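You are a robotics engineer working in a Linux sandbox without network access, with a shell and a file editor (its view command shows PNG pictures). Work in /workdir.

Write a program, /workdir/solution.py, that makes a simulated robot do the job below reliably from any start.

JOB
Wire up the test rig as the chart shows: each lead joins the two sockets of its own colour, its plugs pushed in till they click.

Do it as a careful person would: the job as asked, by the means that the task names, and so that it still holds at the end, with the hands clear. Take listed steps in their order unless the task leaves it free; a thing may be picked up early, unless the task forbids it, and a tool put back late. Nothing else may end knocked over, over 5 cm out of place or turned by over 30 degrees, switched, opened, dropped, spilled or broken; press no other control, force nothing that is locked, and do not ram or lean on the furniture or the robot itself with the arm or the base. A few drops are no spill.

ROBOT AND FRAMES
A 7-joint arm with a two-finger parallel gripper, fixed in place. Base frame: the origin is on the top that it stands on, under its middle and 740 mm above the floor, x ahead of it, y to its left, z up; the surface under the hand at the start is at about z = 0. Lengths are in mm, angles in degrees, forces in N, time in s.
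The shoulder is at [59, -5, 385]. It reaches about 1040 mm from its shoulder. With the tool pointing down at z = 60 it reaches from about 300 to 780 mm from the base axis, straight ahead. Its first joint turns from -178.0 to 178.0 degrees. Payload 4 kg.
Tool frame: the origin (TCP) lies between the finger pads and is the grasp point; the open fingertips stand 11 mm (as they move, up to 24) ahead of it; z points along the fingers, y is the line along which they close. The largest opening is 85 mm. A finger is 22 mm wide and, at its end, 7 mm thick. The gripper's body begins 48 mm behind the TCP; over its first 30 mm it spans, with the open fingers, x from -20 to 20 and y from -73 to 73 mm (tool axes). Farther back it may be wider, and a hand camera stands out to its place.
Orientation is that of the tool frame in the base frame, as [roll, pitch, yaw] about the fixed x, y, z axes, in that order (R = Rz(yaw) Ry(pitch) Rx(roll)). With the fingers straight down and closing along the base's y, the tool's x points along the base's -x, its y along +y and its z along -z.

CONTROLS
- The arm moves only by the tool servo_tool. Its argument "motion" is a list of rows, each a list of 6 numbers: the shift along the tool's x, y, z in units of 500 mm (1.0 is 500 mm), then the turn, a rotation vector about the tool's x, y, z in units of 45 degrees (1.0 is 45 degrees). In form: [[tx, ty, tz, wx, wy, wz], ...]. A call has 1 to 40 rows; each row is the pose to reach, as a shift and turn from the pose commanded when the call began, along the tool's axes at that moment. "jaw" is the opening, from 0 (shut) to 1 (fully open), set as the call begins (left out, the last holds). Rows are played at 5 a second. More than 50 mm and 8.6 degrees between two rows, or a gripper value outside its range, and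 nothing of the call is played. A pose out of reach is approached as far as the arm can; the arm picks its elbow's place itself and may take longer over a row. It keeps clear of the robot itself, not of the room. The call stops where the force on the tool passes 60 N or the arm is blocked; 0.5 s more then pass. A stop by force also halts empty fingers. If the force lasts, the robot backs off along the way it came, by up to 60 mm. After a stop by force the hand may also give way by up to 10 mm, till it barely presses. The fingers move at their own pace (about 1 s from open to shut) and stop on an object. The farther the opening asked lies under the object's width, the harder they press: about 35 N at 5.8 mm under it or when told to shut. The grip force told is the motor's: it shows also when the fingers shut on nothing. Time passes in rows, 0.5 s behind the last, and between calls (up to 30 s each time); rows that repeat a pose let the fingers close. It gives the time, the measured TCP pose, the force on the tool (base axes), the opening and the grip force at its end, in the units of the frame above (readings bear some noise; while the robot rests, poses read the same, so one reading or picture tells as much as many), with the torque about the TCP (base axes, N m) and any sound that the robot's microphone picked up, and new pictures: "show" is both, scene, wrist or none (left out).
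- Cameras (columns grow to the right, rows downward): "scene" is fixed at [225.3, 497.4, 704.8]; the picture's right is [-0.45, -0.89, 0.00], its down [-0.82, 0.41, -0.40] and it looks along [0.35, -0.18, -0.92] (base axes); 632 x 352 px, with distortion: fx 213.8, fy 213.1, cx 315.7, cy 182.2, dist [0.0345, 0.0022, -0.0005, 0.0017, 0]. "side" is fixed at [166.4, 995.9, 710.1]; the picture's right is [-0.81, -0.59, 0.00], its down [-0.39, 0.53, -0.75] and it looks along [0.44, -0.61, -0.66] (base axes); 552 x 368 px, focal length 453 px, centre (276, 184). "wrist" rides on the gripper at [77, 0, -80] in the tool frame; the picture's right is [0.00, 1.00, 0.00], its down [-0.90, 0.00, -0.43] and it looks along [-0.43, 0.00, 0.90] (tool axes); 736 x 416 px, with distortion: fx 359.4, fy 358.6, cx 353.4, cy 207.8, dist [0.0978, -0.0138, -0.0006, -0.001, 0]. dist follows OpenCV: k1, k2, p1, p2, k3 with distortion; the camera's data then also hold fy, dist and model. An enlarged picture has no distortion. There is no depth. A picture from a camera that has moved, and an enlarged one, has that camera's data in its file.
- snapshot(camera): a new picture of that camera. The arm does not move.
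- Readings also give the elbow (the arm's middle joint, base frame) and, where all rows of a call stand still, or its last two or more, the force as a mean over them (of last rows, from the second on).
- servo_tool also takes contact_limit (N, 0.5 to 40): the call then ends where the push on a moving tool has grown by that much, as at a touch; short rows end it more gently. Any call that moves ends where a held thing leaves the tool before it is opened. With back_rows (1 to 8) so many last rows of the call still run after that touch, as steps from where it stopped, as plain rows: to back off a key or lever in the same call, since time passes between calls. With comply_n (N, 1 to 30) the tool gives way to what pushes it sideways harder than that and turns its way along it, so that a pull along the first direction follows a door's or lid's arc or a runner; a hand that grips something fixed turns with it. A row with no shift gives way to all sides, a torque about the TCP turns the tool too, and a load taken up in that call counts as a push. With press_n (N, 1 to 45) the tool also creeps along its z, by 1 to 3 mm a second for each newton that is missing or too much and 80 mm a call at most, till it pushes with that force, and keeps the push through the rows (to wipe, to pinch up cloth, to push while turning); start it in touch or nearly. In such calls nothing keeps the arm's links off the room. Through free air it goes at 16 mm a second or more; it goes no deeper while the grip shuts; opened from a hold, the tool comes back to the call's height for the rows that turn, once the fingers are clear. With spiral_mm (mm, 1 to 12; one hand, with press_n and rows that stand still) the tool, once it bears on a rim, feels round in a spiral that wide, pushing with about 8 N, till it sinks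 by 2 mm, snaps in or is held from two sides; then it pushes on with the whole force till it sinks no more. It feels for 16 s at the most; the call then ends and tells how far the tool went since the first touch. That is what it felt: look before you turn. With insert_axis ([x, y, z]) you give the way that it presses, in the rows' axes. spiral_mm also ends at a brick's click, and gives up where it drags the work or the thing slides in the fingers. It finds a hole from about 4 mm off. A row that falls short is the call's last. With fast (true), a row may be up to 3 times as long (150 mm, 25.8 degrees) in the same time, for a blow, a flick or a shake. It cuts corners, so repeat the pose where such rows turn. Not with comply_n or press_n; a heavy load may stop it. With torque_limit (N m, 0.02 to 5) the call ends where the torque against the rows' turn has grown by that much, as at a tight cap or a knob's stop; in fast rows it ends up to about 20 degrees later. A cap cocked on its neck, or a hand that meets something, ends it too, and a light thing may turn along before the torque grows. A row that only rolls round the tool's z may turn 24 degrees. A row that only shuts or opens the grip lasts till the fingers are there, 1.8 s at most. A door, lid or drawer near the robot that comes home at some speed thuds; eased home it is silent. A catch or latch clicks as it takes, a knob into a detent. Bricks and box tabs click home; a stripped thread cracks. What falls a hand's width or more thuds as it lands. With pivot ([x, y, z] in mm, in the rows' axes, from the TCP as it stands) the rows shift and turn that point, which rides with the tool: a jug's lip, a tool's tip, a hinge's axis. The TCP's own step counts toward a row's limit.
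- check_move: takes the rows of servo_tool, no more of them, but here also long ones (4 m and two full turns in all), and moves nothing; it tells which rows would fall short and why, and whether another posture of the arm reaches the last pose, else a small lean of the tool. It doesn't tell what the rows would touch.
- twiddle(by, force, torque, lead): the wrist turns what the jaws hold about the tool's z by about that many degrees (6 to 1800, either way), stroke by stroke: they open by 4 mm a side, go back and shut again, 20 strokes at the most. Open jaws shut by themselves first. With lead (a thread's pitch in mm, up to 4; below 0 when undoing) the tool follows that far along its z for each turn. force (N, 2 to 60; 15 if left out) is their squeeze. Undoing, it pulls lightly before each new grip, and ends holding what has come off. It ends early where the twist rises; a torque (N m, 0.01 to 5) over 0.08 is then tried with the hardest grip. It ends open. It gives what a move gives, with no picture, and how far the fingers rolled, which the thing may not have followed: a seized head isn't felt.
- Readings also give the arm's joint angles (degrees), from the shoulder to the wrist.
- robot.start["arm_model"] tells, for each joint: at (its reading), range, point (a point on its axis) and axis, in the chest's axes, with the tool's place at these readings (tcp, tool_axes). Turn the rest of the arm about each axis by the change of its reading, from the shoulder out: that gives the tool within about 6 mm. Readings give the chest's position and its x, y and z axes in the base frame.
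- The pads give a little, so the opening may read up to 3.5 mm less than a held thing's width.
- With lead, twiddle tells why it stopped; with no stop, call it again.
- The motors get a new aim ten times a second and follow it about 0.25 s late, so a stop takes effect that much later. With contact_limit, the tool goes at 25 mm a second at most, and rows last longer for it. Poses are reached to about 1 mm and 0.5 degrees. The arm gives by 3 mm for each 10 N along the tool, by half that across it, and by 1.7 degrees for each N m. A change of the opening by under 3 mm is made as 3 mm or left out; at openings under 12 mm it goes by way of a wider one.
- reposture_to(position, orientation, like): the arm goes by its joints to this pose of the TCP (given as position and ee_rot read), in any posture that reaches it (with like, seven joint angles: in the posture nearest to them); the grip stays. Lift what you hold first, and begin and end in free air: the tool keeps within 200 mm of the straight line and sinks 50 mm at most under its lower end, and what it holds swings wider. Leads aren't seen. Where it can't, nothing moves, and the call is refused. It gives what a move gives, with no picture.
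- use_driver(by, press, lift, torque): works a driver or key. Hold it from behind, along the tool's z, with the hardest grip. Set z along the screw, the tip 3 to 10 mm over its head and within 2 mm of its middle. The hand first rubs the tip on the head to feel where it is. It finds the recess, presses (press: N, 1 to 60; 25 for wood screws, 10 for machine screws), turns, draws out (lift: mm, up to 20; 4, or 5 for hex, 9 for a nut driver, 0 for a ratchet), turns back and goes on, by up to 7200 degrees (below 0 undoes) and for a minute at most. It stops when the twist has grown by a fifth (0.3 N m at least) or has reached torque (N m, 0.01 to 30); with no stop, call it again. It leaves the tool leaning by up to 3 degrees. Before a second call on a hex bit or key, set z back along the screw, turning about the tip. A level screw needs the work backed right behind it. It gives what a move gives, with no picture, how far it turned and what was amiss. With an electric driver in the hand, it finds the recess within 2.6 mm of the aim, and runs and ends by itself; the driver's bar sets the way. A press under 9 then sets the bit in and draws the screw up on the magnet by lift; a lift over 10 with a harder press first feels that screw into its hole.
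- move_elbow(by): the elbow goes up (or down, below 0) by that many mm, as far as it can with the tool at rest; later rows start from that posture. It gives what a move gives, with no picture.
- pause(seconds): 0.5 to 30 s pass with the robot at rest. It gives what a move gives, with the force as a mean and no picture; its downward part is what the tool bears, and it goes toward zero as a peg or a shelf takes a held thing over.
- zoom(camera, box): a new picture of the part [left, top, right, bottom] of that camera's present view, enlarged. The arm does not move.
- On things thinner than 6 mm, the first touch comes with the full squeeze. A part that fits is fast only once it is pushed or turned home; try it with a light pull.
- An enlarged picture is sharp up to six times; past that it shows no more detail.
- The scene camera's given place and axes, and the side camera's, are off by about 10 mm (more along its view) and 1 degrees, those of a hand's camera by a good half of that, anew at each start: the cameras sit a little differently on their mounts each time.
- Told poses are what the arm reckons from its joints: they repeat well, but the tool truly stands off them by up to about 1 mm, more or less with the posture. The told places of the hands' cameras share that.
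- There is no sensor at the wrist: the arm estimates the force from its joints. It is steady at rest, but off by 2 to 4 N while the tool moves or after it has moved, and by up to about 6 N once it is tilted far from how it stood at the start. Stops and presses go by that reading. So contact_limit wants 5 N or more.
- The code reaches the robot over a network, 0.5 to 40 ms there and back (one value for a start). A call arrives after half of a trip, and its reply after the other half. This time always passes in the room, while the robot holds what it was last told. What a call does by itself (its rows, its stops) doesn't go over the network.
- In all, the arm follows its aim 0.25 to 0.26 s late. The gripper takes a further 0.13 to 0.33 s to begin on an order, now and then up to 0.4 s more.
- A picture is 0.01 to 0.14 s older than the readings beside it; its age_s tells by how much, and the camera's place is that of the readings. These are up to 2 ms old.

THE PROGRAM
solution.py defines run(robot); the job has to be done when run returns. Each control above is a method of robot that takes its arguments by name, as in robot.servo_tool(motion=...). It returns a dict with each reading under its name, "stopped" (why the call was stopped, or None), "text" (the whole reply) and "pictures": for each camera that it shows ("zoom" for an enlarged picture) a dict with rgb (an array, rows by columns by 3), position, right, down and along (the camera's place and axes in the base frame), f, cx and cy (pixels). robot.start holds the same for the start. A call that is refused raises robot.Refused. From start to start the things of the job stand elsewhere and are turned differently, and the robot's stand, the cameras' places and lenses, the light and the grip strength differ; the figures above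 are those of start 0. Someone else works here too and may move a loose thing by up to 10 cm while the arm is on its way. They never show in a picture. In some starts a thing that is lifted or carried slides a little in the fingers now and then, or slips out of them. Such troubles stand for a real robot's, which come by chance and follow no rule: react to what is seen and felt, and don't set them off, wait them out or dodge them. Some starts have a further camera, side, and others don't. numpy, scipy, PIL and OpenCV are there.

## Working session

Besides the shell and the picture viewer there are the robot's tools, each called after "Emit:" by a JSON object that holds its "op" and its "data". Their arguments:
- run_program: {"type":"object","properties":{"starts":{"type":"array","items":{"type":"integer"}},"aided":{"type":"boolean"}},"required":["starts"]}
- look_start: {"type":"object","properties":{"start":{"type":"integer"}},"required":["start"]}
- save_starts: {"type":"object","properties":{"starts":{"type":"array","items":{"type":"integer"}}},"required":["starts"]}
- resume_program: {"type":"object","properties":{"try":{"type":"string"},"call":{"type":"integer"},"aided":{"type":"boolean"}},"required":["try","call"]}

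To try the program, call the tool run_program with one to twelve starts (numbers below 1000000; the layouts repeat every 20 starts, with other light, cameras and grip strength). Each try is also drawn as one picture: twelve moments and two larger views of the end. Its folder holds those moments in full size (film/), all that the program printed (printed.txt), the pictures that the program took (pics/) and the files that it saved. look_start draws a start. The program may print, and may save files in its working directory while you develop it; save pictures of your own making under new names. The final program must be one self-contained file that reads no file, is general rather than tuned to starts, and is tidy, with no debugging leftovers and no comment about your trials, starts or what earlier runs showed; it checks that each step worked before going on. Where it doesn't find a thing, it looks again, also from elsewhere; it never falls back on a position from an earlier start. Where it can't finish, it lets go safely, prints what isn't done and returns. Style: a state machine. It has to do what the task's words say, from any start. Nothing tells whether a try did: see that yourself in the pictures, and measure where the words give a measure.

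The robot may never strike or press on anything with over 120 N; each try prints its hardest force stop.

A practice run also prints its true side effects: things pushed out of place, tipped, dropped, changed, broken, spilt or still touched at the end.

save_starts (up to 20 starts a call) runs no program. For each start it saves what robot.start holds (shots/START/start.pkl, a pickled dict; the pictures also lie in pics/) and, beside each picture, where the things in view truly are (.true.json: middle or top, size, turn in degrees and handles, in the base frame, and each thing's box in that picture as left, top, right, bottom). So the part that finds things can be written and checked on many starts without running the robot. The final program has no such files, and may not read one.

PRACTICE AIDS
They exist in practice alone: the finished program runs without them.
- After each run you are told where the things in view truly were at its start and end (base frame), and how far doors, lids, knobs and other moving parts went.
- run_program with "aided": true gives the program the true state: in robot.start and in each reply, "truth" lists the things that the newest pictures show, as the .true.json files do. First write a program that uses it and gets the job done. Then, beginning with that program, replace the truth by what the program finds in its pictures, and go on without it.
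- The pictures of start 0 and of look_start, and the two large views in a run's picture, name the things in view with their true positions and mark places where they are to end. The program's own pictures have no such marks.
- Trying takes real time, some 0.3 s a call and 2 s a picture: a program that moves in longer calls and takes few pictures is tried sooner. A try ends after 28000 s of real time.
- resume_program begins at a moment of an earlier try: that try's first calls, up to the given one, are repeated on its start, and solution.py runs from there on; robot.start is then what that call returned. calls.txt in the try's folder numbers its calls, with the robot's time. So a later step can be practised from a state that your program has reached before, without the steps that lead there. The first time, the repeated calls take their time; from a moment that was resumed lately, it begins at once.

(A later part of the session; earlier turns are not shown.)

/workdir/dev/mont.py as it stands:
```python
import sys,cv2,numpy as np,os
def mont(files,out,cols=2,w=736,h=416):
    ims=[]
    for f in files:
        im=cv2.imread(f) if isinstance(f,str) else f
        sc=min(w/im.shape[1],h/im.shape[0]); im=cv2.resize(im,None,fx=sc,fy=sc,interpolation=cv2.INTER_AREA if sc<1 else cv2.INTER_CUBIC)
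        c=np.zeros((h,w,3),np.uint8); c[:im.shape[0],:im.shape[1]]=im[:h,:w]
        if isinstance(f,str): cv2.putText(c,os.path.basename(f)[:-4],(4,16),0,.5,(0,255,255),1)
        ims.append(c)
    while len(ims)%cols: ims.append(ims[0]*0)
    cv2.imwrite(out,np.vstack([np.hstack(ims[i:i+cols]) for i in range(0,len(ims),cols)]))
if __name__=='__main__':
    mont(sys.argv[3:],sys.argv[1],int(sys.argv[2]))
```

```bash
cd /workdir && cat src/f_job.py; cat src/z_debug.py; cat dev/build.sh
```

```text
# ----------------------------------------------------------- state machine

class Job:
    """Each state does one step, checks it and gives the next state."""

    TRAVEL_HEIGHT, CLEAR_HEIGHT, CARRY_HEIGHT = 370.0, 150.0, 62.0
    HOVER, STAND_OFF = 80.0, 11.0
    LANE = 180.0
    POOR_GRIP, MOST_TASKS = 6.0, 40

    def __init__(self, robot):
        self.robot = robot
        self.arm = Arm(robot)
        self.mount = np.zeros(6)
        self.eye = View(robot.start["pictures"]["wrist"]).told
        self.eye = Pose(self.arm.pose.to_local(self.eye.position), self.arm.pose.axes.T @ self.eye.axes)
        self.rig = self.bench = None
        self.task = self.grip = self.held = None
        self.done, self.misses = [], 0

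    # Looking.

    def look(self):
        picture = self.robot.snapshot(camera="wrist")["pictures"]["wrist"]
        return View(picture, self.mount, (self.arm.pose, self.arm.opening))

    def look_at(self, target, distance, heading, lean, **options):
        """Brings the hand camera to that distance from target and takes a picture."""
        for more in (0.0, 40.0, 80.0):
            reach = self.eye.to_base([0.0, 0.0, distance + more])
            pose = self.arm.upright(lambda axes: target - axes @ reach, heading, lean)
            if pose and (self.rig is None or self.rig.room(pose.to_base(HAND)) > 15.0):
                self.arm.reach(pose, **options)
                return [self.look()]
        return []

    def look_between_fingers(self):
        camera = Pose(self.eye.to_base(self.mount[:3]), self.eye.axes @ turn(self.mount[3:]))
        ends = camera.to_local([[34.0, 0.0, 24.0], [-50.0, 0.0, 16.0]])
        lens = self.robot.start["pictures"]["wrist"]
        (left, top), (right, bottom) = ends[:, :2] / ends[:, 2:] * lens["f"] + (lens["cx"], lens["cy"])
        middle = (left + right) / 2.0
        box = [int(v) for v in (middle - 60.0, top, middle + 60.0, min(bottom, lens["rgb"].shape[0]))]
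        picture = self.robot.zoom(camera="wrist", box=box)["pictures"]["zoom"]
        return View(picture, self.mount, (self.arm.pose, self.arm.opening - 1.5))

    def enlarged(self, camera):
        height, width = self.robot.start["pictures"][camera]["rgb"].shape[:2]
        for left, top in itertools.product((0.0, 0.28, 0.56), repeat=2):
            box = [int(v) for v in (left * width, top * height, (left + 0.44) * width, (top + 0.44) * height)]
            yield View(self.robot.zoom(camera=camera, box=box)["pictures"]["zoom"])

    def searching_views(self):
        yield self.look()
        for _ in range(2):
            self.arm.move(Pose(self.arm.aim.position, tool_axes(self.arm.heading - 120.0)), rest=1)
            yield self.look()
        for camera in ("scene", "side"):
            if camera in self.robot.start["pictures"]:
                yield from self.enlarged(camera)

    def read_bench(self, views, colours=HUES):
        """The loose plugs and the cords that the views show."""
        rig = self.rig
        plugs = [plug for plug in find_plugs(views, colours) if rig.flat(plug.centre)[1] > 3.0
                 and all(np.linalg.norm(plug.tip - socket.centre) > 22.0 for socket in rig.sockets)]
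        for view in views:
            rig.hide_rings(view)
        cords = {colour: cord_points(views, colour) for colour in HUES}
        return Bench(plugs, {colour: points[rig.flat(points)[:, 1] > 0.0] for colour, points in cords.items()})

    # Deciding.

    def effort(self, task):
        """How hard the task's grip is; it grows with each earlier try at the same place."""
        grip = plan_grip(self.arm, self.rig, self.bench, task)
        tries = sum(np.linalg.norm(old.plug.centre - task.plug.centre) < 15.0 for old in self.done)
        return grip.cost + 2.0 * tries if grip else np.inf

    def may_park(self, colour):
        return sum(old.plug.colour == colour and old.spot is not None for old in self.done) < 4

    def haul(self, colour):
        """The task of drawing a plug that can't be gripped, or isn't seen, into the open by its cord."""
        rig, cord = self.rig, self.bench.cords[colour]
        tasks = pair_up(rig, self.bench, colour)
        if len(tasks) == len(rig.empty(colour)):
            socket, end = tasks[0].socket, tasks[0].plug.centre
        elif len(cord):
            known = ([socket.centre for socket in rig.filled(colour)] + [task.plug.centre for task in tasks])[:1]
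            socket = rig.empty(colour)[0]
            end = cord[np.linalg.norm(cord - (known or cord.mean(0)), axis=1).argmax()]
        else:
            return None
        spot = free_spot(self.arm, rig, self.bench, colour, (rig.along(socket), self.LANE))
        tasks = [Task(piece, socket, spot, True) for piece in cord_pieces(rig, self.bench, colour, end)
                 if np.linalg.norm(piece.centre - end) > 40.0][:12]
        efforts = [self.effort(task) + 0.2 * k for k, task in enumerate(tasks)]
        return tasks[np.argmin(efforts)] if tasks and min(efforts) < 2.0 * self.POOR_GRIP else None

    def best_task(self):
        options = [(cost, self.effort(task), task)
                   for cost, task in next_tasks(self.arm, self.rig, self.bench, self.may_park)]
        options.sort(key=lambda option: option[0] + min(0.5 * option[1], self.POOR_GRIP))
        for _, effort, task in options:
            if effort < self.POOR_GRIP:
                return task
            if task.spot is None and (task := self.haul(task.plug.colour)):
                return task
        hauls = (self.haul(colour) for colour in HUES if self.rig.empty(colour))
        forced = (task for _, effort, task in options if effort < 4.0 * self.POOR_GRIP)
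        return next(filter(None, itertools.chain(hauls, forced)), None)

    # Moving with a plug.

    def bring(self, spot, height, swing=0.0, level=True):
        """Takes the held plug over the spot; tells whether nothing held it back."""
        pose = carrying_pose(self.arm, self.held, self.rig.above(spot, height), self.rig.heading + swing, level)
        return pose is not None and self.arm.move(pose, step=15.0, contact_limit=12.0)

    def depth(self):
        """How far the held plug's pin is in the socket."""
        return (self.task.socket.centre - self.arm.pose.to_base(self.held.tip)) @ self.rig.normal

    def holding(self):
        low, high = (1.5, 7.0) if self.task.by_cord else (10.5, 14.5)
        return low < self.arm.opening < high

    # States.

    def locate(self):
        """Finds the leads, and from them the row of sockets that they point to."""
        self.arm.rise(self.TRAVEL_HEIGHT, jaw=1.0)
        plugs = []
        for view in self.searching_views():
            plugs += [plug for plug in find_plugs([view], least=0.8)
                      if all(np.linalg.norm(plug.centre - other.centre) > 30.0 or plug.colour != other.colour
                             for other in plugs)]
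            if len(plugs) < 6:
                continue
            middle = np.mean([plug.centre for plug in plugs], 0)
            heading = bearing(-np.mean([plug.axis for plug in plugs], 0))
            self.arm.move(self.arm.upright(lambda axes: middle + UP * 330.0, heading))
            self.rig = rough_rig(self.look_at(middle - 70.0 * direction(heading), 400.0, heading, 12.0))
            if self.rig:
                return self.survey
        return self.finish

    def survey(self):
        """Measures the sockets and the hand camera's mount from many sides."""
        views = []
        for along, distance, swing, lean in ((160, 330, 0, 20), (-160, 330, 0, 20), (-210, 260, -40, 18),
                                             (-210, 230, 25, 25), (-20, 250, 45, 22), (-20, 220, 0, 35),
                                             (20, 250, -45, 18), (210, 250, -30, 12), (210, 270, 40, 18),
                                             (240, 230, 0, 15)):
            target = self.rig.frame.to_base([along, 0.0, SOCKET_HEIGHT])
            views += self.look_at(target, distance, self.rig.heading + swing, lean)
            if len(views) > 1 and not self.rig.complete:
                self.rig = rough_rig(views) or self.rig
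        self.rig, self.mount, counts = calibrate(views, rough_rig(views) or self.rig)
        return self.choose if self.rig.complete and counts.min() >= 2 else self.finish

    def choose(self):
        """Looks over the whole bench, checks every socket and picks the next task."""
        self.arm.rise(self.CLEAR_HEIGHT)
        spots = [(220, 95, -3), (70, 110, -12), (-70, 95, -3), (-220, 110, -10)]
        if self.rig.flat(self.arm.pose.position)[0] < 0:
            spots.reverse()
        views = [view for *spot, lean in spots
                 for view in self.look_at(self.rig.above(spot, 0.0), 330.0, self.rig.heading, lean, jaw=1.0)]
        half_in = []
        for socket in self.rig.sockets:
            plug, gap = plug_in_socket(views, self.rig, socket)
            socket.filled = plug.score > 0.45 and gap < 3.5
            if plug.score > 0.45 and not socket.filled:
                half_in.append(Task(plug, socket))
        if all(socket.filled for socket in self.rig.sockets) or len(self.done) >= self.MOST_TASKS:
            return self.finish
        self.bench = self.read_bench(views)
        self.task = half_in[0] if half_in else self.best_task()
        if self.task is None:
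            return self.finish
        self.done.append(Task(**vars(self.task)))
        return self.approach

    def approach(self):
        """Measures the plug from close by and brings the open fingers over it."""
        arm, rig, task = self.arm, self.rig, self.task
        across = unit(np.cross(UP, task.plug.axis))
        views = [view for side in (-45.0, 45.0)
                 for view in self.look_at(task.plug.centre + side * across, 190.0, rig.heading, 0.0, jaw=1.0)]
        in_socket = task.socket and np.linalg.norm(task.plug.tip - task.socket.centre) < 12.0
        found = [plug_in_socket(views, rig, task.socket)[0]] if in_socket else []
        near = self.read_bench(views, [task.plug.colour])
        if task.by_cord:
            found = cord_pieces(rig, near, task.plug.colour, task.plug.centre + task.plug.axis)
            for piece in found:
                piece.axis *= np.sign(piece.axis @ task.plug.axis)
        found = [plug for plug in found or near.plugs if np.linalg.norm(plug.centre - task.plug.centre) < 25.0]
        if not found:
            return self.choose
        task.plug = found[0]
        self.grip = plan_grip(arm, rig, near, task)
        if not self.grip or not arm.reach(self.grip.pose.shifted(-self.HOVER * self.grip.pose.axes[:, 2]),
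                                          jaw=GRIP_OPENING / FULL_OPENING):
            return self.choose
        if not task.by_cord and not in_socket:
            task.plug = fit_loose_plug([self.look()], task.plug)
            if task.plug.score < 0.55 or np.linalg.norm(task.plug.centre - found[0].centre) > 4.0:
                return self.choose
            self.grip = plan_grip(arm, rig, near, task)
        return self.grasp if self.grip else self.choose

    def grasp(self):
        """Goes down, shuts the fingers and lifts what they hold."""
        arm, task, pose = self.arm, self.task, self.grip.pose
        arm.move(pose.shifted(-45.0 * pose.axes[:, 2]))
        if not arm.move(pose, step=5.0, rest=1, contact_limit=12.0):
            return self.release
        arm.set_opening(0.0)
        if not self.holding():
            return self.release
        held = task.plug.in_frame(arm.pose)
        self.held = Plug(held.colour, held.centre * (1.0, 0.0, 1.0), direction(180.0, held.pitch))
        self.misses = 0
        if task.socket and np.linalg.norm(task.plug.tip - task.socket.centre) < 12.0:
            spot = self.rig.flat(task.socket.centre) + (0.0, self.rig.flat(task.plug.centre)[1])
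            return self.push if self.bring(spot, SOCKET_HEIGHT) else self.release
        lift = UP * max(self.CARRY_HEIGHT - task.plug.centre[2], 10.0)
        if task.by_cord:
            back = self.rig.flat(task.plug.centre - 70.0 * task.plug.axis)
            lift = self.rig.above((back[0], np.clip(back[1], 70.0, 210.0)), self.CARRY_HEIGHT) - task.plug.centre
        return self.carry if arm.move(pose.shifted(lift), step=5.0, contact_limit=12.0) else self.lay_down

    def carry(self):
        """Takes the plug to its place.  On a long way its cord trails along a lane beyond the other leads."""
        rig, task = self.rig, self.task
        goal = task.spot
        if goal is None:
            middle = np.mean([rig.along(socket) for socket in rig.of_colour(task.socket.colour)])
            goal = (rig.along(task.socket) + 30.0 * np.sign(middle - rig.along(task.socket)), 80.0)
        start = rig.flat(self.arm.pose.position)[0]
        if abs(goal[0] - start) > 170.0 and not rig.filled(task.plug.colour):
            way = np.sign(goal[0] - start)
            for along in (start + 80.0 * way, goal[0] - 40.0 * way):
                if not self.bring((along, self.LANE), self.CARRY_HEIGHT, 60.0 * way, level=False):
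                    return self.lay_down
        if not self.bring(goal, self.CARRY_HEIGHT, level=task.spot is None) or task.spot is not None:
            return self.lay_down
        return self.inspect

    def inspect(self):
        """Measures how the plug now sits in the fingers."""
        if not self.holding():
            return self.lay_down
        held = fit_held_plug(self.look_between_fingers(), self.arm.pose, self.held)
        if held.score < 0.55 or abs(held.pitch) > 30.0:
            return self.lay_down
        self.held = held
        return self.align if can_insert(self.arm, self.rig, held, self.task.socket) else self.lay_down

    def align(self):
        """Sets the pin before the hole, and then gently into it."""
        arm, rig, socket = self.arm, self.rig, self.task.socket
        place = socket.centre + (PLUG_HALF + self.STAND_OFF) * rig.normal
        if not self.bring(rig.flat(place), self.CARRY_HEIGHT - 5.0):
            return self.lay_down
        pose = carrying_pose(arm, self.held, place, rig.heading)
        if pose is None or not arm.move(pose, step=5.0, rest=2):
            return self.lay_down
        offset = hole_offset(self.look_between_fingers(), rig, socket) or 0.0
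        error = place + offset * rig.frame.axes[:, 0] - arm.pose.to_base(self.held.centre)
        if not arm.move(pose.shifted(error - (self.STAND_OFF - 5.0) * rig.normal), step=4.0, rest=1):
            return self.lay_down
        if self.misses:
            arm.feel_for_hole(-rig.normal)
        else:
            arm.move(arm.aim.shifted(-26.0 * rig.normal), step=1.5, contact_limit=8.0)
        if arm.clicked:
            return self.release
        if self.depth() > 2.5:
            return self.push
        sight = self.held.tip - self.eye.position
        self.held.centre = self.held.centre + sight * self.depth() / (arm.pose.axes @ sight @ rig.normal)
        return self.back_off

    def push(self):
        """Pushes the plug home, till it clicks."""
        self.arm.move(self.arm.aim.shifted(-40.0 * self.rig.normal), step=2.0, contact_limit=26.0)
        return self.release if self.arm.clicked or self.depth() > 9.5 else self.back_off

    def back_off(self):
        """Draws the plug back after a miss, for another try or a new grip."""
        self.misses += 1
        if not self.arm.move(self.arm.pose.shifted(22.0 * self.rig.normal), step=4.0, contact_limit=10.0):
            return self.release
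        self.arm.move(self.arm.aim.shifted(UP * (self.CARRY_HEIGHT - SOCKET_HEIGHT)), step=10.0, contact_limit=12.0)
        return self.carry if self.misses < 2 else self.lay_down

    def lay_down(self):
        """Lays what the fingers hold on the bench: at the task's spot, or else at a free one near by."""
        arm, rig = self.arm, self.rig
        if arm.opening > 1.5:
            here = rig.flat(arm.pose.to_base(self.held.centre))
            if arm.reading["stopped"] or self.task.spot is None:
                back = rig.flat(self.task.plug.centre) - here if arm.reading["stopped"] else np.zeros(2)
                near = here + back * 40.0 / max(np.linalg.norm(back), 40.0)
                self.bring(free_spot(arm, rig, self.bench, self.held.colour, near), self.CARRY_HEIGHT, level=False)
            lowest = min(arm.aim.to_base(HAND[:4])[:, 2].min() - 1.5, arm.aim.to_base(self.held.centre)[2] - LYING_HEIGHT)
            arm.move(arm.aim.shifted(-UP * lowest), step=5.0, contact_limit=7.0)
        return self.release

    def release(self):
        """Takes the load off, opens the fingers and leaves along them."""
        arm = self.arm
        if np.linalg.norm(arm.aim.position - arm.pose.position) > 2.0:
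            arm.move(arm.pose)
        arm.set_opening(GRIP_OPENING)
        arm.move(arm.aim.shifted(-40.0 * arm.aim.axes[:, 2]), step=20.0)
        return self.choose

    def finish(self):
        """Takes the hand clear and tells what is left undone."""
        self.arm.rise(280.0)
        self.arm.set_opening(FULL_OPENING)
        if self.rig is None or not self.rig.complete:
            print("Not done: the rig's sockets were not found.")
        else:
            for colour in HUES:
                empty = len(self.rig.empty(colour))
                if empty:
                    print(f"Not done: {empty} plug(s) of the {colour} lead are not in.")
        return None


def run(robot):
    state = Job(robot).locate
    while state:
        state = state()


import pickle, time, functools
np.set_printoptions(precision=1,suppress=True,linewidth=200)
_log=open('log.txt','w')
def LOG(*a): print(*a,file=_log,flush=True)
_n=[0]; _calls=[0]; _J=[None]
_vinit=View.__init__
def _init(self,picture,mount=np.zeros(6),hand=None):
    _vinit(self,picture,mount,hand)
    _n[0]+=1; self.n=_n[0]
    pic=dict(picture); pic['rgb']=cv2.imencode('.png',np.asarray(picture['rgb']),[cv2.IMWRITE_PNG_COMPRESSION,1])[1]
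    pickle.dump((pic,mount,None if hand is None else (hand[0].position,hand[0].axes,hand[1])),open(f'v{_n[0]:03d}.pkl','wb'))
View.__init__=_init
def _sd(p):
    j=_J[0]
    return j.rig.frame.to_local(p) if j.rig is not None else p
def _pl(p):
    j=_J[0]
    return f'{p.colour}{_sd(p.centre)} h{wrap(bearing(-p.axis)-(j.rig.heading if j.rig else 0)):.0f} p{p.pitch:.0f} sc{p.score:.2f}'
def _wrap(name,show):
    f=globals()[name]
    def g(*a,**k):
        r=f(*a,**k); t=show(r,*a,**k)
        if t: LOG('    ',name,t)
        return r
    globals()[name]=g
def _tk(t):
    j=_J[0]
    return _pl(t.plug)+(' CORD' if t.by_cord else '')+(f' park {t.spot}' if t.spot is not None else f' -> {j.rig.along(t.socket):.0f}')
_quiet=[False]
def _gr(r,arm,rig,bench,task):
    if _quiet[0]: return None
    if r is None: return _tk(task)+' None'
    h=task.plug.in_frame(r.pose)
    return f'{_tk(task)} cost {r.cost:.2f} held {h.centre} lean {h.pitch:.0f} roll {np.degrees(np.arcsin(r.pose.axes[2,1])):.0f}'+_true(task.plug)
_wrap('plan_grip',_gr)
_T=[None]
def _true(p,hand=None):
    if not _T[0]: return ''
    T=_T[0]['things'] if isinstance(_T[0],dict) else _T[0]
    T=[t for t in T if t['name']==p.colour+' plug']
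    if not T: return ''
    t=min(T,key=lambda t:np.linalg.norm(np.array(t['centre'])-p.centre))
    q=Plug(p.colour,np.array(t['centre']),direction(t['yaw']+90,t['tilt']-90))
    if hand is not None:
        q=q.in_frame(hand); return f' TRUE {q.centre} p{q.pitch:.0f}'
    return f' ERR {(p.centre-q.centre)@_J[0].rig.frame.axes} h{wrap(bearing(p.axis)-bearing(q.axis)):.0f} p{p.pitch-q.pitch:.0f}'
_wrap('fit_held_plug',lambda h,v,hand,b:f'v{v.n} {b.centre} p{b.pitch:.1f} -> {h.centre} p{h.pitch:.1f} sc{h.score:.2f}'+_true(h.in_base(hand),hand))
_nt=next_tasks
def next_tasks(*a):
    r=list(_nt(*a)); LOG('     options',' | '.join(f'{c:.1f} {t.plug.colour[0]}{_J[0].rig.along(t.plug):.0f}'+(f'P{t.spot}' if t.spot is not None else '') for c,t in sorted(r,key=lambda x:x[0])[:5])); return r
_bt=Job.best_task
def _best(self):
    _quiet[0]=True; t=_bt(self); _quiet[0]=False; LOG('     TASK',t and _tk(t)); return t
Job.best_task=_best
_wrap('hole_offset',lambda r,v,*a:f'v{v.n} {r if r is None else round(r,2)}')
_wrap('calibrate',lambda r,*a:f'mount {r[1]} counts {r[2]} at {r[0].frame.position} {r[0].heading:.2f} '+' '.join(f'{s.colour[0]}{r[0].frame.to_local(s.centre)}' for s in r[0].sockets))
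_seat=[]
_wrap('plug_in_socket',lambda r,v,rig,s:_seat.append(f'{s.colour[0]}{rig.along(s):.0f}:{r[0].score:.2f}/{r[1]:.1f}/{r[0].pitch:.0f}'))
_rb=Job.read_bench
def _read(self,views,*a,**k):
    b=_rb(self,views,*a,**k)
    if _seat: LOG('     seats',' '.join(_seat)); _seat.clear()
    LOG('     bench',[v.n for v in views],'; '.join(_pl(p) for p in b.plugs))
    pickle.dump(dict(frame=(self.rig.frame.position,self.rig.frame.axes),sockets=[(s.colour,s.centre,s.filled) for s in self.rig.sockets],
        plugs=[(p.colour,p.centre,p.axis,p.score) for p in b.plugs],cords={c:v.astype(np.float32) for c,v in b.cords.items()},views=[v.n for v in views]),open(f'b{views[0].n:03d}.pkl','wb'))
    return b
Job.read_bench=_read
class _Robot:
    def __init__(s,r): s._r=r
    def __getattr__(s,n):
        f=getattr(s._r,n)
        if not callable(f) or n=='Refused': return f
        def g(**k):
            _calls[0]+=1; r=f(**k)
            if r.get('pictures') and 'truth' in r: _T[0]=r['truth']
            if n=='servo_tool' and (r['stopped'] or r.get('heard') or 'press_n' in k):
                LOG(f"     call {_calls[0]} stop: {str(r['stopped']).replace('the force on the tool changed by as much as was asked','LIMIT').split('; the commanded')[0]} | heard {r.get('heard')} F{r['contact_force']} w{r['grip_width']} at {_sd(np.array(r['position']))}")
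            return r
        return g
def run(robot):
    j=_J[0]=Job(_Robot(robot)); state=j.locate; trace=[]
    while state:
        name=state.__name__; c=_calls[0]
        if name in('choose','lay_down','back_off','finish','survey'): LOG(f'[{name}] call {c} t={j.arm.reading["time"]} v{_n[0]} cpu {time.process_time():.0f}')
        state=state(); trace.append(name[:2])
        if name=='choose' and j.task and state==j.approach: trace[-1]='\n'+j.task.plug.colour[0].upper()+('c' if j.task.by_cord else 'p' if j.task.spot is not None else '')
        if _seat: LOG('     seats',' '.join(_seat)); _seat.clear()
        if name in('align','push') and j.task.socket: LOG(f'     after {name}: tip-socket {(j.arm.pose.to_base(j.held.tip)-j.task.socket.centre)@j.rig.frame.axes} rot {j.arm.reading["ee_rot"]}')
    t=' '.join(trace).replace(' ap gr ca in al pu re','+').replace(' ap gr ca la re','_').replace(' \n',', ')
    print(t); LOG('TRACE',t)
#!/bin/bash
cd /workdir
if [ "$1" = final ]; then cat src/[a-y]_*.py > solution.py; else cat src/[a-z]_*.py > solution.py; fi
python3 -c "import ast;ast.parse(open('solution.py').read())"
```

```bash
cd /workdir && dev/build.sh && ls runs && cat dev/lv.py dev/maps.py dev/vs.py
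```

```text
002_start0
003_start0
004_start0
005_start0
006_start0
006_start10
006_start13
006_start17
006_start19
006_start3
007_start0
import sys; sys.path.insert(0,'dev')
import pickle,glob,time,json,os
_src=''.join(open(f).read() for f in sorted(glob.glob('src/[a-y]_*.py'))); exec(_src)
from mont import mont
def loadpic(path):
    pic,mount,hand=pickle.load(open(path,'rb'))
    pic=dict(pic); pic['rgb']=cv2.imdecode(pic['rgb'],1)
    return pic,mount,hand
def load(path,mount=None):
    pic,m,hand=loadpic(path)
    v=View(pic,m if mount is None else mount,None if hand is None else (Pose(hand[0],hand[1]),hand[2]))
    v.bgr=pic['rgb'][:,:,::-1].copy(); v.hand=hand; v.mountv=m
    return v
def truth(s):
    T={}
    for f in glob.glob(f'shots/{s%20}/pics/*.true.json'):
        for t in json.load(open(f))['things']:
            if 'plug' in t['name']: T[(t['name'].split()[0],tuple(t['centre']))]=t['yaw']
    return T
BGR={'red':(40,40,230),'green':(40,170,40),'blue':(230,110,40),'yellow':(0,190,220)}
def draw_map(rig,cords,plugs=(),sc=1.0):
    im=np.full((int(420*sc),int(860*sc),3),255,np.uint8)
    P=lambda s,d:(int((s+460)*sc),int((340-d)*sc))
    cv2.line(im,P(-460,0),P(400,0),(0,0,0),1)
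    for c,pts in cords.items():
        for s,d,z in rig.frame.to_local(pts):
            cv2.circle(im,P(s,d),0 if sc<1.5 else 1,BGR[c] if z<7 else tuple(int(v*.45) for v in BGR[c]),-1)
            cv2.circle(im,P(s,-75+z),0,BGR[c],-1)
    for k in rig.sockets:
        s,d,z=rig.frame.to_local(k.centre); cv2.circle(im,P(s,-8),int(5*sc),BGR[k.colour],-1 if k.filled else 1)
    for p in plugs:
        a,b=rig.frame.to_local([p.centre-14*p.axis,p.tip]); cv2.arrowedLine(im,P(*a[:2]),P(*b[:2]),(0,0,0),1,tipLength=.25)
    return im
def load_bench(f):
    b=pickle.load(open(f,'rb'))
    rig=Rig(Pose(*b['frame']),[Socket(*s) for s in b['sockets']])
    return rig,Bench([Plug(*p) for p in b['plugs']],{c:v.astype(float) for c,v in b['cords'].items()}),b['views']
exec(open('dev/lv.py').read())
run=sys.argv[1]; ims=[]
lo,hi=(int(sys.argv[2]),int(sys.argv[3])) if len(sys.argv)>3 else (0,9999)
for f in sorted(glob.glob(f'runs/{run}/b*.pkl')):
    rig,b,vs=load_bench(f)
    if len(vs)<3 or not lo<=vs[0]<=hi: continue
    im=draw_map(rig,b.cords,b.plugs,0.75); cv2.putText(im,str(vs[0]),(5,20),0,.6,(0,0,0),1); cv2.rectangle(im,(0,0),im.shape[1::-1],(0,0,0),1); ims.append(im)
mont(ims[:12],'dev/a.png',3,645,315)
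exec(open('dev/lv.py').read())
run=sys.argv[1]; cols=int(sys.argv[2]); ims=[]
for n in sys.argv[3:]:
    im=loadpic(f'runs/{run}/v{int(n):03d}.pkl')[0]['rgb'][:,:,::-1].copy(); cv2.putText(im,n,(5,20),0,.7,(0,255,255),2); ims.append(im)
w=min(736,1800//cols); mont(ims,'dev/b.png',cols,w,w*416//736)
```

Emit:
{"op": "run_program", "data": {"starts": [0,1], "aided": true}}

```text
start 0: the program ran to its end; ended at 585 s after 370 calls; force stops 0; side effects: none; picture: runs/008_start0/film.png
truly, at the start (base frame, mm): blue lead middle [262.0, 544.0, 1.0]; blue plug middle [299.0, 446.0, 6.0], turned -178.0 degrees; blue plug middle [231.0, 443.0, 6.0], turned -178.0 degrees; red lead middle [523.0, 522.0, 3.0]; red plug middle [544.0, 420.0, 6.0], turned 172.0 degrees; red plug middle [476.0, 428.0, 6.0], turned 172.0 degrees; yellow lead middle [684.0, 564.0, -2.0]; yellow plug middle [702.0, 461.0, 6.0], turned 171.0 degrees; yellow plug middle [634.0, 471.0, 6.0], turned 171.0 degrees; green lead middle [455.0, 463.0, 3.0]; green plug middle [476.0, 360.0, 6.0], turned 172.0 degrees; green plug middle [408.0, 369.0, 6.0], turned 172.0 degrees; wiring chart middle [442.0, 40.0, 133.0], turned 162.0 degrees
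truly, at the end (base frame, mm): blue lead middle [583.0, 354.0, 22.0]; blue plug middle [729.0, 313.0, 40.0], turned 1.0 degrees; blue plug middle [492.0, 313.0, 40.0], turned 1.0 degrees; red lead middle [583.0, 410.0, 21.0]; red plug middle [630.0, 313.0, 41.0], turned -180.0 degrees; red plug middle [536.0, 314.0, 41.0], turned -180.0 degrees; yellow lead middle [400.0, 387.0, 22.0]; yellow plug middle [405.0, 314.0, 41.0], turned 177.0 degrees; yellow plug middle [311.0, 314.0, 40.0], turned 179.0 degrees; green lead middle [329.0, 395.0, 18.0]; green plug middle [448.0, 313.0, 40.0], turned -179.0 degrees; green plug middle [210.0, 313.0, 40.0], turned 179.0 degrees
lo su, Rp_, Rp_, G+, G+, B ap gr ca in al pu ba ca in al pu re, Y+, Y+, B+, B+, R+, R+ ch fi

start 1: the program ran to its end; ended at 531 s after 366 calls; force stops 0; side effects: none; picture: runs/008_start1/film.png
truly, at the start (base frame, mm): blue lead middle [144.0, 453.0, 3.0]; blue plug middle [199.0, 364.0, 6.0], turned -167.0 degrees; blue plug middle [132.0, 349.0, 6.0], turned -167.0 degrees; red lead middle [447.0, 516.0, 4.0]; red plug middle [479.0, 411.0, 6.0], turned 178.0 degrees; red plug middle [401.0, 423.0, 9.0], turned 174.0 degrees; yellow lead middle [586.0, 439.0, 3.0]; yellow plug middle [586.0, 334.0, 6.0], turned 161.0 degrees; yellow plug middle [520.0, 356.0, 6.0], turned 161.0 degrees; green lead middle [354.0, 467.0, 3.0]; green plug middle [344.0, 362.0, 6.0], turned 155.0 degrees; green plug middle [281.0, 392.0, 6.0], turned 155.0 degrees; wiring chart middle [472.0, 41.0, 133.0], turned -160.0 degrees
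truly, at the end (base frame, mm): blue lead middle [510.0, 398.0, 28.0]; blue plug middle [630.0, 313.0, 41.0], turned -179.0 degrees; blue plug middle [392.0, 315.0, 41.0], turned 180.0 degrees; red lead middle [483.0, 410.0, 20.0]; red plug middle [530.0, 313.0, 40.0], turned -180.0 degrees; red plug middle [436.0, 313.0, 40.0], turned -180.0 degrees; yellow lead middle [256.0, 411.0, 21.0]; yellow plug middle [304.0, 313.0, 41.0], turned -179.0 degrees; yellow plug middle [210.0, 314.0, 41.0], turned -180.0 degrees; green lead middle [229.0, 395.0, 19.0]; green plug middle [348.0, 313.0, 41.0], turned -179.0 degrees; green plug middle [110.0, 313.0, 41.0], turned 180.0 degrees
lo su, Bp_, Bp_, G+, G+, Y+, Y+, R+, R+, B+, B+, B ap gr pu ba re, B ap gr pu ba re ch fi
```

```bash
cd /workdir && cat runs/008_start1/log.txt | cut -c1-330; python3 dev/maps.py 008_start1
```

```text
[survey] call 7 t=11.4 v4 cpu 3
     calibrate mount [ 1.2  5.5  6.6  0.7  0.4 -0. ] counts [8 6 7 6 6 4 5 2] at [369.9 299.3   0. ] 89.94 r[66.2 -0.  39.9] r[160.4   0.1  40.1] y[-66.    0.1  40. ] g[-22.   -0.1  40. ] b[22.1 -0.1 39.9] b[260.4  -0.1  40.1] y[-160.     0.1   40. ] g[-260.4   -0.1   40. ]
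[choose] call 27 t=33.2 v14 cpu 4
     seats r66:-0.01/11.0/26 r160:-0.08/3.7/7 y-66:-0.05/0.1/9 g-22:-0.07/6.1/12 b22:-0.08/3.6/11 b260:-0.05/0.4/9 y-160:-0.06/1.3/9 g-260:-0.00/11.0/26
     bench [15, 16, 17, 18] red[108.2 111.4   6.4] h-2 p1 sc1.00; yellow[150.   57.2   6.4] h-20 p1 sc1.00; yellow[215.4  34.1   6.4] h-20 p1 sc1.00; blue[-171.3   64.4    6.4] h13 p1 sc1.00; blue[-239.    49.4    6.4] h13 p1 sc1.00; green[-26.8  63.    6.4] h-25 p1 sc1.00; green[-89.5  92.4   6.4] h-25 p1 sc1.00; red[ 31.  123.
     options 1.7 b-239P[-315.  135.] | 2.2 y215P[300.  60.] | 3.6 g-89P[-210.   90.] | 3.6 b-239P[-315.  135.] | 4.2 r108P[105. 165.]
     TASK blue[-239.    49.4    6.4] h13 p1 sc1.00 park [-315.  135.]
     bench [19, 20] blue[-238.5   49.4    6.4] h12 p1 sc1.00; blue[-171.    64.4    6.4] h12 p1 sc0.98
     plan_grip blue[-238.5   49.4    6.4] h12 p1 sc1.00 park [-315.  135.] cost 0.00 held [-5.   0.  19.3] lean -1 roll -0 ERR [-0.6 -0.1  0.4] h-1 p0
     plan_grip blue[-238.4   49.3    6.4] h12 p1 sc1.00 park [-315.  135.] cost 0.00 held [-5.  -0.  19.3] lean -1 roll 0 ERR [-0.5 -0.2  0.4] h-1 p0
[lay_down] call 47 t=59.7 v21 cpu 7
[choose] call 50 t=64.6 v21 cpu 7
     seats r66:-0.00/11.0/28 r160:-0.08/4.5/8 y-66:-0.05/-0.2/7 g-22:-0.07/6.2/11 b22:-0.07/2.8/6 b260:-0.04/-0.1/6 y-160:-0.06/-1.1/4 g-260:-0.00/11.0/28
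     bench [22, 23, 24, 25] red[108.5 111.6   6.4] h-2 p1 sc1.00; yellow[150.3  57.1   6.4] h-19 p1 sc1.00; yellow[215.6  34.1   6.4] h-20 p1 sc1.00; blue[-315.8  132.1    6.4] h-19 p1 sc1.00; blue[-174.1   67.5    6.4] h19 p1 sc1.00; green[-89.2  92.7   6.4] h-25 p1 sc1.00; red[ 31.4 123.4   8.3] h-6 p-3 sc1.00; green[-26.5  63
     options 0.0 b-174P[-255.  135.] | 1.9 g-89P[-225.   60.] | 1.9 b-174P[-255.  135.] | 2.1 y216P[300.  60.] | 4.2 r109P[105. 165.]
     TASK blue[-174.1   67.5    6.4] h19 p1 sc1.00 park [-255.  135.]
     bench [26, 27] blue[-173.8   67.3    6.4] h19 p1 sc1.00
     plan_grip blue[-173.8   67.3    6.4] h19 p1 sc1.00 park [-255.  135.] cost 0.00 held [-5.  -0.  19.3] lean -1 roll 0 ERR [0.2 0.8 0.4] h0 p0
     plan_grip blue[-173.5   67.     6.4] h19 p1 sc1.00 park [-255.  135.] cost 0.00 held [-5.   0.  19.3] lean -1 roll 0 ERR [0.4 0.5 0.4] h0 p0
[lay_down] call 70 t=92.1 v28 cpu 9
[choose] call 73 t=97.0 v28 cpu 9
     seats r66:-0.04/1.3/13 r160:-0.07/2.8/10 y-66:-0.01/-1.0/-4 g-22:-0.07/5.9/10 b22:-0.06/2.3/7 b260:-0.05/0.7/6 y-160:-0.07/1.1/7 g-260:-0.02/6.3/16
     bench [29, 30, 31, 32] red[ 31.4 123.6   8.6] h-6 p-3 sc1.00; red[108.6 111.8   6.4] h-2 p1 sc1.00; yellow[150.3  57.3   6.4] h-19 p1 sc1.00; yellow[215.7  34.3   6.4] h-20 p1 sc1.00; blue[-318.1  132.6    6.4] h-10 p1 sc1.00; blue[-254.7  135.3    6.4] h-4 p1 sc1.00; green[-89.   92.8   6.4] h-25 p1 sc1.00; green[-26.4  63
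     options -1.7 g-89 | 0.1 g-89P[-210.   60.] | 0.3 g-26 | 0.6 y216P[270.  60.] | 4.2 r109P[105. 165.]
     TASK green[-89.   92.8   6.4] h-25 p1 sc1.00 -> -260
     bench [33, 34] green[-89.1  92.7   6.4] h-25 p1 sc1.00; green[-26.6  63.2   6.4] h-25 p1 sc0.96
     plan_grip green[-89.1  92.7   6.4] h-25 p1 sc1.00 -> -260 cost 0.00 held [-5.  -0.  19.3] lean -1 roll 0 ERR [-0.1  0.1  0.4] h-0 p0
     plan_grip green[-89.4  92.7   6.4] h-25 p1 sc0.99 -> -260 cost 0.00 held [-5.  -0.  19.3] lean -1 roll 0 ERR [-0.4  0.1  0.4] h-0 p0
     fit_held_plug v36 [-4.9  0.  19.3] p-1.5 -> [-4.9  0.1 19.3] p-1.3 sc0.99 TRUE [-4.8  0.2 19.1] p-2
     hole_offset v37 0.35
     call 99 stop: stopped in row 12: LIMIT | heard None F[-1.1, -0.2, -0.1] w12.5 at [-260.    24.1   59.4]
     after align: tip-socket [ 0.4 -4.2 -0.1] rot [-179.9, -1.5, 89.9]
     call 100 stop: stopped in row 15: LIMIT | heard snap F[-0.8, 0.3, -0.3] w12.5 at [-260.1   17.4   60.5]
     after push: tip-socket [  0.4 -10.   -0.3] rot [179.9, -4.2, 90.0]
[choose] call 102 t=141.4 v37 cpu 13
     seats r66:-0.03/-0.4/18 r160:-0.08/3.3/10 y-66:-0.04/-0.9/11 g-22:-0.06/5.8/12 b22:-0.08/3.0/9 b260:-0.05/0.2/10 y-160:-0.06/2.0/8 g-260:0.76/-0.5/2
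     bench [38, 39, 40, 41] red[ 30.8 124.7   6.4] h-6 p1 sc1.00; red[108.4 111.6   6.4] h-2 p1 sc1.00; yellow[215.9  33.9   6.4] h-20 p1 sc1.00; yellow[150.1  57.1   6.4] h-20 p1 sc1.00; blue[-318.1  132.5    6.4] h-10 p1 sc1.00; green[-50.9  62.7   6.4] h53 p1 sc0.99; blue[-254.5  135.1    6.4] h-5 p1 sc0.83
     options -1.7 g-51 | 2.6 y150 | 4.6 y216 | 4.7 y216P[270.  60.] | 8.3 r108P[105. 165.]
     TASK green[-50.9  62.7   6.4] h53 p1 sc0.99 -> -22
     bench [42, 43] green[-50.   62.    6.4] h53 p1 sc1.00
     plan_grip green[-50.   62.    6.4] h53 p1 sc1.00 -> -22 cost 0.84 held [-5.   0.  20.8] lean 7 roll 0 ERR [-0.   0.3  0.4] h-0 p0
     plan_grip green[-49.9  62.3   6.4] h53 p1 sc1.00 -> -22 cost 0.84 held [-5.   0.  20.8] lean 7 roll -0 ERR [0.1 0.6 0.4] h-0 p0
     fit_held_plug v45 [-4.8 -0.  20.7] p6.7 -> [-5.2 -0.2 20.7] p6.6 sc0.95 TRUE [-4.6 -0.  21.4] p7
     hole_offset v46 0.0
     call 128 stop: stopped in row 12: LIMIT | heard None F[0.1, -0.2, -0.6] w12.5 at [-22.1  26.8  60.6]
     after align: tip-socket [-0.2 -4.5  0.5] rot [179.8, 6.3, 90.2]
     call 129 stop: stopped in row 14: LIMIT | heard snap F[-0.1, 1.1, -1.1] w12.5 at [-22.1  20.4  61.2]
     after push: tip-socket [  0.1 -10.2   0. ] rot [179.4, 4.3, 90.5]
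[choose] call 131 t=181.3 v46 cpu 16
     seats r66:-0.00/11.0/28 r160:-0.08/6.4/11 y-66:-0.05/-0.6/9 g-22:0.73/-0.6/-1 b22:-0.08/3.9/9 b260:-0.06/2.6/9 y-160:-0.07/1.6/9 g-260:0.77/-0.7/-0
     bench [47, 48, 49, 50] red[108.7 111.6   6.4] h-1 p1 sc1.00; red[ 31.  124.3   6.4] h-6 p1 sc1.00; yellow[150.5  57.1   6.4] h-19 p1 sc1.00; yellow[216.   34.1   6.4] h-20 p1 sc1.00; blue[-318.1  132.2    6.4] h-10 p1 sc1.00; blue[-254.6  134.9    6.4] h-4 p1 sc1.00
     options -0.9 y150 | 1.1 y216 | 1.4 y216P[270.  60.] | 4.6 r109P[105. 165.] | 4.6 y216P[300.  60.]
     TASK yellow[150.5  57.1   6.4] h-19 p1 sc1.00 -> -160
     bench [51, 52] yellow[150.6  57.3   6.4] h-20 p1 sc0.98; yellow[216.   34.7   6.4] h-20 p1 sc0.93
     plan_grip yellow[150.6  57.3   6.4] h-20 p1 sc0.98 -> -160 cost 0.00 held [-5.  -0.  19.3] lean -1 roll 0 ERR [0.6 0.4 0.4] h-1 p0
     plan_grip yellow[150.5  57.3   6.4] h-20 p1 sc0.99 -> -160 cost 0.00 held [-5.  -0.  19.3] lean -1 roll -0 ERR [0.4 0.4 0.4] h-1 p0
     fit_held_plug v54 [-5.5 -0.  19.9] p-1.4 -> [-5.9 -0.3 19.9] p-2.2 sc1.00 TRUE [-5.8 -0.2 20. ] p-1
     hole_offset v55 0.15
     call 159 stop: stopped in row 12: LIMIT | heard None F[-0.2, -0.1, 0.4] w12.5 at [-159.6   24.3   60.5]
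     after align: tip-socket [ 0.1 -4.9  0.4] rot [-179.8, -2.3, 90.0]
     call 160 stop: stopped in row 14: LIMIT | heard snap F[-0.7, 2.0, -0.2] w12.5 at [-159.9   17.6   61.6]
     after push: tip-socket [  0.  -10.7   0.3] rot [179.8, -4.7, 90.2]
[choose] call 162 t=235.7 v55 cpu 19
     seats r66:-0.00/11.0/28 r160:-0.07/3.4/10 y-66:-0.01/-2.0/-4 g-22:0.74/-0.2/-1 b22:-0.08/4.0/10 b260:-0.06/1.1/8 y-160:0.73/-1.0/-2 g-260:0.77/-0.7/-0
     bench [56, 57, 58, 59] blue[-318.4  132.6    6.4] h-10 p1 sc1.00; blue[-254.9  135.4    6.4] h-4 p1 sc1.00; yellow[103.8 128.4  10. ] h83 p-3 sc0.98; red[ 30.7 124.5   6.4] h-6 p1 sc0.96; red[ 80.9 113.6   6.4] h-11 p1 sc0.91
     options -0.9 y104 | 3.1 r81 | 5.1 r31 | 5.6 r81P[150. 165.] | 10.6 b-255
     TASK yellow[103.8 128.4  10. ] h83 p-3 sc0.98 -> -66
     bench [60, 61] yellow[104.2 128.3   9.5] h83 p-9 sc0.99
     plan_grip yellow[104.2 128.3   9.5] h83 p-9 sc0.99 -> -66 cost 0.75 held [-2.   0.  19.5] lean 3 roll -0 ERR [0.3 0.4 0.5] h-5 p3
     plan_grip yellow[105.6 128.4   9.6] h82 p-9 sc1.00 -> -66 cost 0.40 held [-5.   0.  19.3] lean -1 roll 0 ERR [1.6 0.6 0.6] h-5 p3
     fit_held_plug v63 [-5.3 -0.  19.3] p-1.2 -> [-3.5 -0.2 19.3] p-1.0 sc1.00 TRUE [-4.2 -0.2 20.3] p1
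     hole_offset v64 0.18
     call 188 stop: stopped in row 12: LIMIT | heard None F[-0.3, 2.1, 2.2] w12.5 at [-65.9  22.7  60.4]
     after align: tip-socket [ 0.  -4.4  0.9] rot [-179.9, -1.3, 90.4]
     call 189 stop: stopped in row 13: LIMIT | heard snap F[-0.9, 2.6, 0.8] w12.5 at [-66.   16.5  60.8]
     after push: tip-socket [  0.1 -10.    0.5] rot [179.7, -3.0, 90.5]
[choose] call 191 t=282.2 v64 cpu 23
     seats r66:-0.02/11.0/26 r160:-0.08/4.4/9 y-66:0.74/-0.5/-4 g-22:0.73/-0.5/-0 b22:-0.08/3.4/10 b260:-0.05/-0.3/8 y-160:0.74/-0.8/-1 g-260:0.76/-0.7/1
     bench [65, 66, 67, 68] red[ 30.8 124.3   6.4] h-6 p1 sc1.00; red[ 80.1 114.2   6.4] h-12 p1 sc1.00; blue[-254.4  135.1    6.4] h-4 p1 sc1.00; blue[-317.8  132.3    6.4] h-10 p1 sc1.00
     options -0.4 r80 | 1.6 r31 | 1.6 r80P[ 90. 165.] | 6.6 b-254 | 8.6 b-318
     TASK red[ 80.1 114.2   6.4] h-12 p1 sc1.00 -> 160
     bench [69, 70] red[ 80.2 114.2   6.4] h-12 p1 sc0.98; red[ 31.  124.4   6.4] h-6 p1 sc0.97
     plan_grip red[ 80.2 114.2   6.4] h-12 p1 sc0.98 -> 160 cost 0.00 held [-5.   0.  19.3] lean -1 roll 0 ERR [0.3 0.3 0.4] h-0 p0
     plan_grip red[ 80.2 114.    6.4] h-12 p1 sc0.96 -> 160 cost 0.00 held [-5.   0.  19.3] lean -1 roll 0 ERR [0.2 0.2 0.4] h-0 p0
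     fit_held_plug v72 [-5. -0. 19.] p-1.4 -> [-5.1 -0.3 19. ] p-2.1 sc1.00 TRUE [-4.5 -0.1 18.9] p-1
     hole_offset v73 -0.1
     call 217 stop: stopped in row 13: LIMIT | heard None F[-1.0, 1.3, 0.1] w12.5 at [160.2  23.6  59.8]
     after align: tip-socket [-0.3 -4.8  0.4] rot [179.9, -2.4, 90.2]
     call 218 stop: stopped in row 15: LIMIT | heard snap F[-0.4, 0.9, -0.4] w12.5 at [160.1  17.8  60.3]
     after push: tip-socket [  0.  -10.    0.1] rot [179.5, -4.1, 90.8]
[choose] call 220 t=322.2 v73 cpu 26
     seats r66:-0.02/11.0/26 r160:0.75/-0.2/-3 y-66:0.74/0.0/-3 g-22:0.73/-0.6/-0 b22:-0.07/3.8/8 b260:-0.05/-0.2/7 y-160:0.74/-0.2/-3 g-260:0.76/-0.7/-0
     bench [74, 75, 76, 77] red[ 34.1 115.9   6.4] h-43 p1 sc1.00; blue[-254.7  134.9    6.4] h-4 p1 sc1.00; blue[-318.2  132.1    6.4] h-10 p1 sc1.00
     options -0.4 r34 | 4.0 b-255 | 6.0 b-318
     TASK red[ 34.1 115.9   6.4] h-43 p1 sc1.00 -> 66
     bench [78, 79] red[ 34.1 115.9   6.4] h-44 p1 sc1.00
     plan_grip red[ 34.1 115.9   6.4] h-44 p1 sc1.00 -> 66 cost 0.00 held [-5.  -0.  19.3] lean -1 roll 0 ERR [0.1 0.1 0.4] h-1 p0
     plan_grip red[ 34.  116.2   6.4] h-44 p1 sc1.00 -> 66 cost 0.00 held [-5.  -0.  19.3] lean -1 roll 0 ERR [-0.   0.4  0.4] h-1 p0
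     fit_held_plug v81 [-4.9  0.  19.1] p-1.3 -> [-5.  -0.2 19.1] p-1.9 sc1.00 TRUE [-5.  -0.1 18.9] p-1
     hole_offset v82 0.15
     call 246 stop: stopped in row 12: LIMIT | heard None F[-1.5, 1.0, 1.9] w12.5 at [66.3 24.2 59.7]
     after align: tip-socket [ 0.1 -4.1  0.5] rot [179.8, -1.9, 90.1]
     call 247 stop: stopped in row 13: LIMIT | heard snap F[-1.3, 2.8, 0.2] w12.5 at [65.9 18.2 60.4]
     after push: tip-socket [-0.  -9.6  0.4] rot [179.4, -3.6, 90.5]
[choose] call 249 t=362.7 v82 cpu 29
     seats r66:0.75/-1.0/-0 r160:0.74/-0.9/-2 y-66:0.74/1.0/-4 g-22:0.74/-0.6/0 b22:-0.08/4.2/10 b260:-0.05/-0.3/10 y-160:0.74/-0.6/-2 g-260:0.76/-0.7/1
     bench [83, 84, 85, 86] blue[-318.1  132.4    6.4] h-10 p1 sc1.00; blue[-254.7  135.1    6.4] h-4 p1 sc1.00
     options 0.0 b-255 | 2.0 b-318
     TASK blue[-254.7  135.1    6.4] h-4 p1 sc1.00 -> 260
     bench [87, 88] blue[-254.8  134.9    6.4] h-4 p1 sc1.00; blue[-318.4  132.1    6.4] h-10 p1 sc0.99
     plan_grip blue[-254.8  134.9    6.4] h-4 p1 sc1.00 -> 260 cost 0.00 held [-5.  -0.  19.3] lean -1 roll 0 ERR [-0.8  0.4  0.4] h-0 p0
     plan_grip blue[-254.8  134.4    6.4] h-4 p1 sc0.99 -> 260 cost 0.00 held [-5.  -0.  19.3] lean -1 roll 0 ERR [-0.8 -0.1  0.4] h-0 p0
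     fit_held_plug v90 [-4.7 -0.  18.7] p-1.4 -> [-4.3 -0.1 18.7] p-1.8 sc1.00 TRUE [-4.7 -0.1 19.3] p-1
     hole_offset v91 -0.05
     call 277 stop: stopped in row 13: LIMIT | heard None F[-1.9, 1.4, 1.6] w12.5 at [260.3  23.3  59.6]
     after align: tip-socket [ 0.  -4.3  0.7] rot [179.8, -1.9, 90.3]
     call 278 stop: stopped in row 14: LIMIT | heard snap F[-0.4, 2.7, 0.3] w12.5 at [259.8  17.4  60.2]
     after push: tip-socket [-0.1 -9.5  0.4] rot [179.1, -3.7, 90.7]
[choose] call 280 t=424.0 v91 cpu 32
     seats r66:0.75/-0.7/1 r160:0.75/-0.8/-1 y-66:0.73/0.0/-3 g-22:0.74/0.2/-3 b22:-0.07/3.7/9 b260:0.75/0.0/-3 y-160:0.74/-0.7/-3 g-260:0.76/-0.7/-0
     bench [92, 93, 94, 95] blue[ 35.1 139.1   6.4] h-65 p1 sc1.00
     options 0.0 b35
     TASK blue[ 35.1 139.1   6.4] h-65 p1 sc1.00 -> 22
     bench [96, 97] blue[ 35.  139.2   6.4] h-65 p1 sc0.99
     plan_grip blue[ 35.  139.2   6.4] h-65 p1 sc0.99 -> 22 cost 8.31 held [-1.9  2.5 23.2] lean -13 roll 8 ERR [0.1 0.4 0.4] h-1 p0
     plan_grip blue[ 34.9 139.8   6.4] h-65 p1 sc1.00 -> 22 cost 7.59 held [-2.   2.5 22.2] lean 3 roll 8 ERR [-0.1  1.1  0.4] h-1 p0
     fit_held_plug v99 [-1.6  0.  22.2] p2.5 -> [-1.2  0.4 22.2] p1.9 sc1.00 TRUE [-0.6 -0.4 21.8] p2
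     hole_offset v100 0.19
     call 306 stop: stopped in row 12: LIMIT | heard None F[2.3, -0.9, 0.3] w12.7 at [22.4 21.2 62.7]
     after align: tip-socket [ 0.9 -4.6  0.6] rot [179.8, 1.7, 90.2]
     call 307 stop: stopped in row 16: LIMIT | heard snap F[0.1, 1.3, 0.7] w0.0 at [21.6 11.4 70.1]
     after push: tip-socket [  0.4 -13.7   7.2] rot [179.2, -0.1, 90.5]
[choose] call 309 t=468.4 v100 cpu 36
     seats r66:0.75/-1.0/-0 r160:0.75/-0.8/-1 y-66:0.73/0.5/-4 g-22:0.74/-0.2/-0 b22:0.78/4.0/-4 b260:0.75/-0.5/-1 y-160:0.74/-0.7/-3 g-260:0.76/-0.7/-0
     bench [101, 102, 103, 104] 
     seats b22:0.82/3.4/-1
     bench [105, 106] 
     plan_grip blue[22.1 17.3 40.2] h0 p-1 sc0.82 -> 22 cost 0.00 held [-5.   0.  19.3] lean -1 roll 0 ERR [0.  2.5 1.2] h1 p-4
     call 328 stop: stopped in row 12: LIMIT | heard None F[0.2, 0.3, 0.1] w12.5 at [22.2 19.8 60.1]
     after push: tip-socket [ 0.5 -7.7  0.6] rot [179.5, -3.9, 90.4]
[back_off] call 328 t=490.6 v106 cpu 38
     call 329 stop: stopped in row 4: LIMIT | heard None F[-0.6, 3.1, -1.6] w12.5 at [22.2 23.1 59.9]
[choose] call 331 t=494.0 v106 cpu 38
     seats r66:0.75/-0.8/1 r160:0.74/-0.5/-1 y-66:0.73/-0.5/-4 g-22:0.73/-0.6/-0 b22:0.79/5.0/-4 b260:0.75/-0.6/-2 y-160:0.74/-1.0/-2 g-260:0.75/-0.7/-0
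     bench [107, 108, 109, 110] 
     seats b22:0.82/3.9/3
     bench [111, 112] 
     plan_grip blue[22.1 17.7 38.9] h0 p3 sc0.82 -> 22 cost 0.00 held [-5.   0.  19.3] lean -1 roll 0 ERR [ 0.   1.  -1.1] h-0 p3
     call 351 stop: stopped in row 13: LIMIT | heard None F[0.0, 1.5, -0.4] w12.5 at [22.3 19.6 60.6]
     after push: tip-socket [ 0.5 -8.9  0.2] rot [179.8, -3.5, 90.4]
[back_off] call 351 t=517.3 v112 cpu 41
     call 352 stop: stopped in row 4: LIMIT | heard None F[0.2, 3.7, -0.3] w12.5 at [22.2 20.5 60.2]
[choose] call 354 t=520.4 v112 cpu 41
     seats r66:0.75/-1.0/-2 r160:0.74/-0.3/-1 y-66:0.73/-0.5/-2 g-22:0.73/-0.5/-1 b22:0.73/-0.6/1 b260:0.75/0.0/-0 y-160:0.74/-1.2/-1 g-260:0.78/-0.7/-0
[finish] call 364 t=529.1 v116 cpu 41
TRACE lo su, Bp_, Bp_, G+, G+, Y+, Y+, R+, R+, B+, B+, B ap gr pu ba re, B ap gr pu ba re ch fi
```

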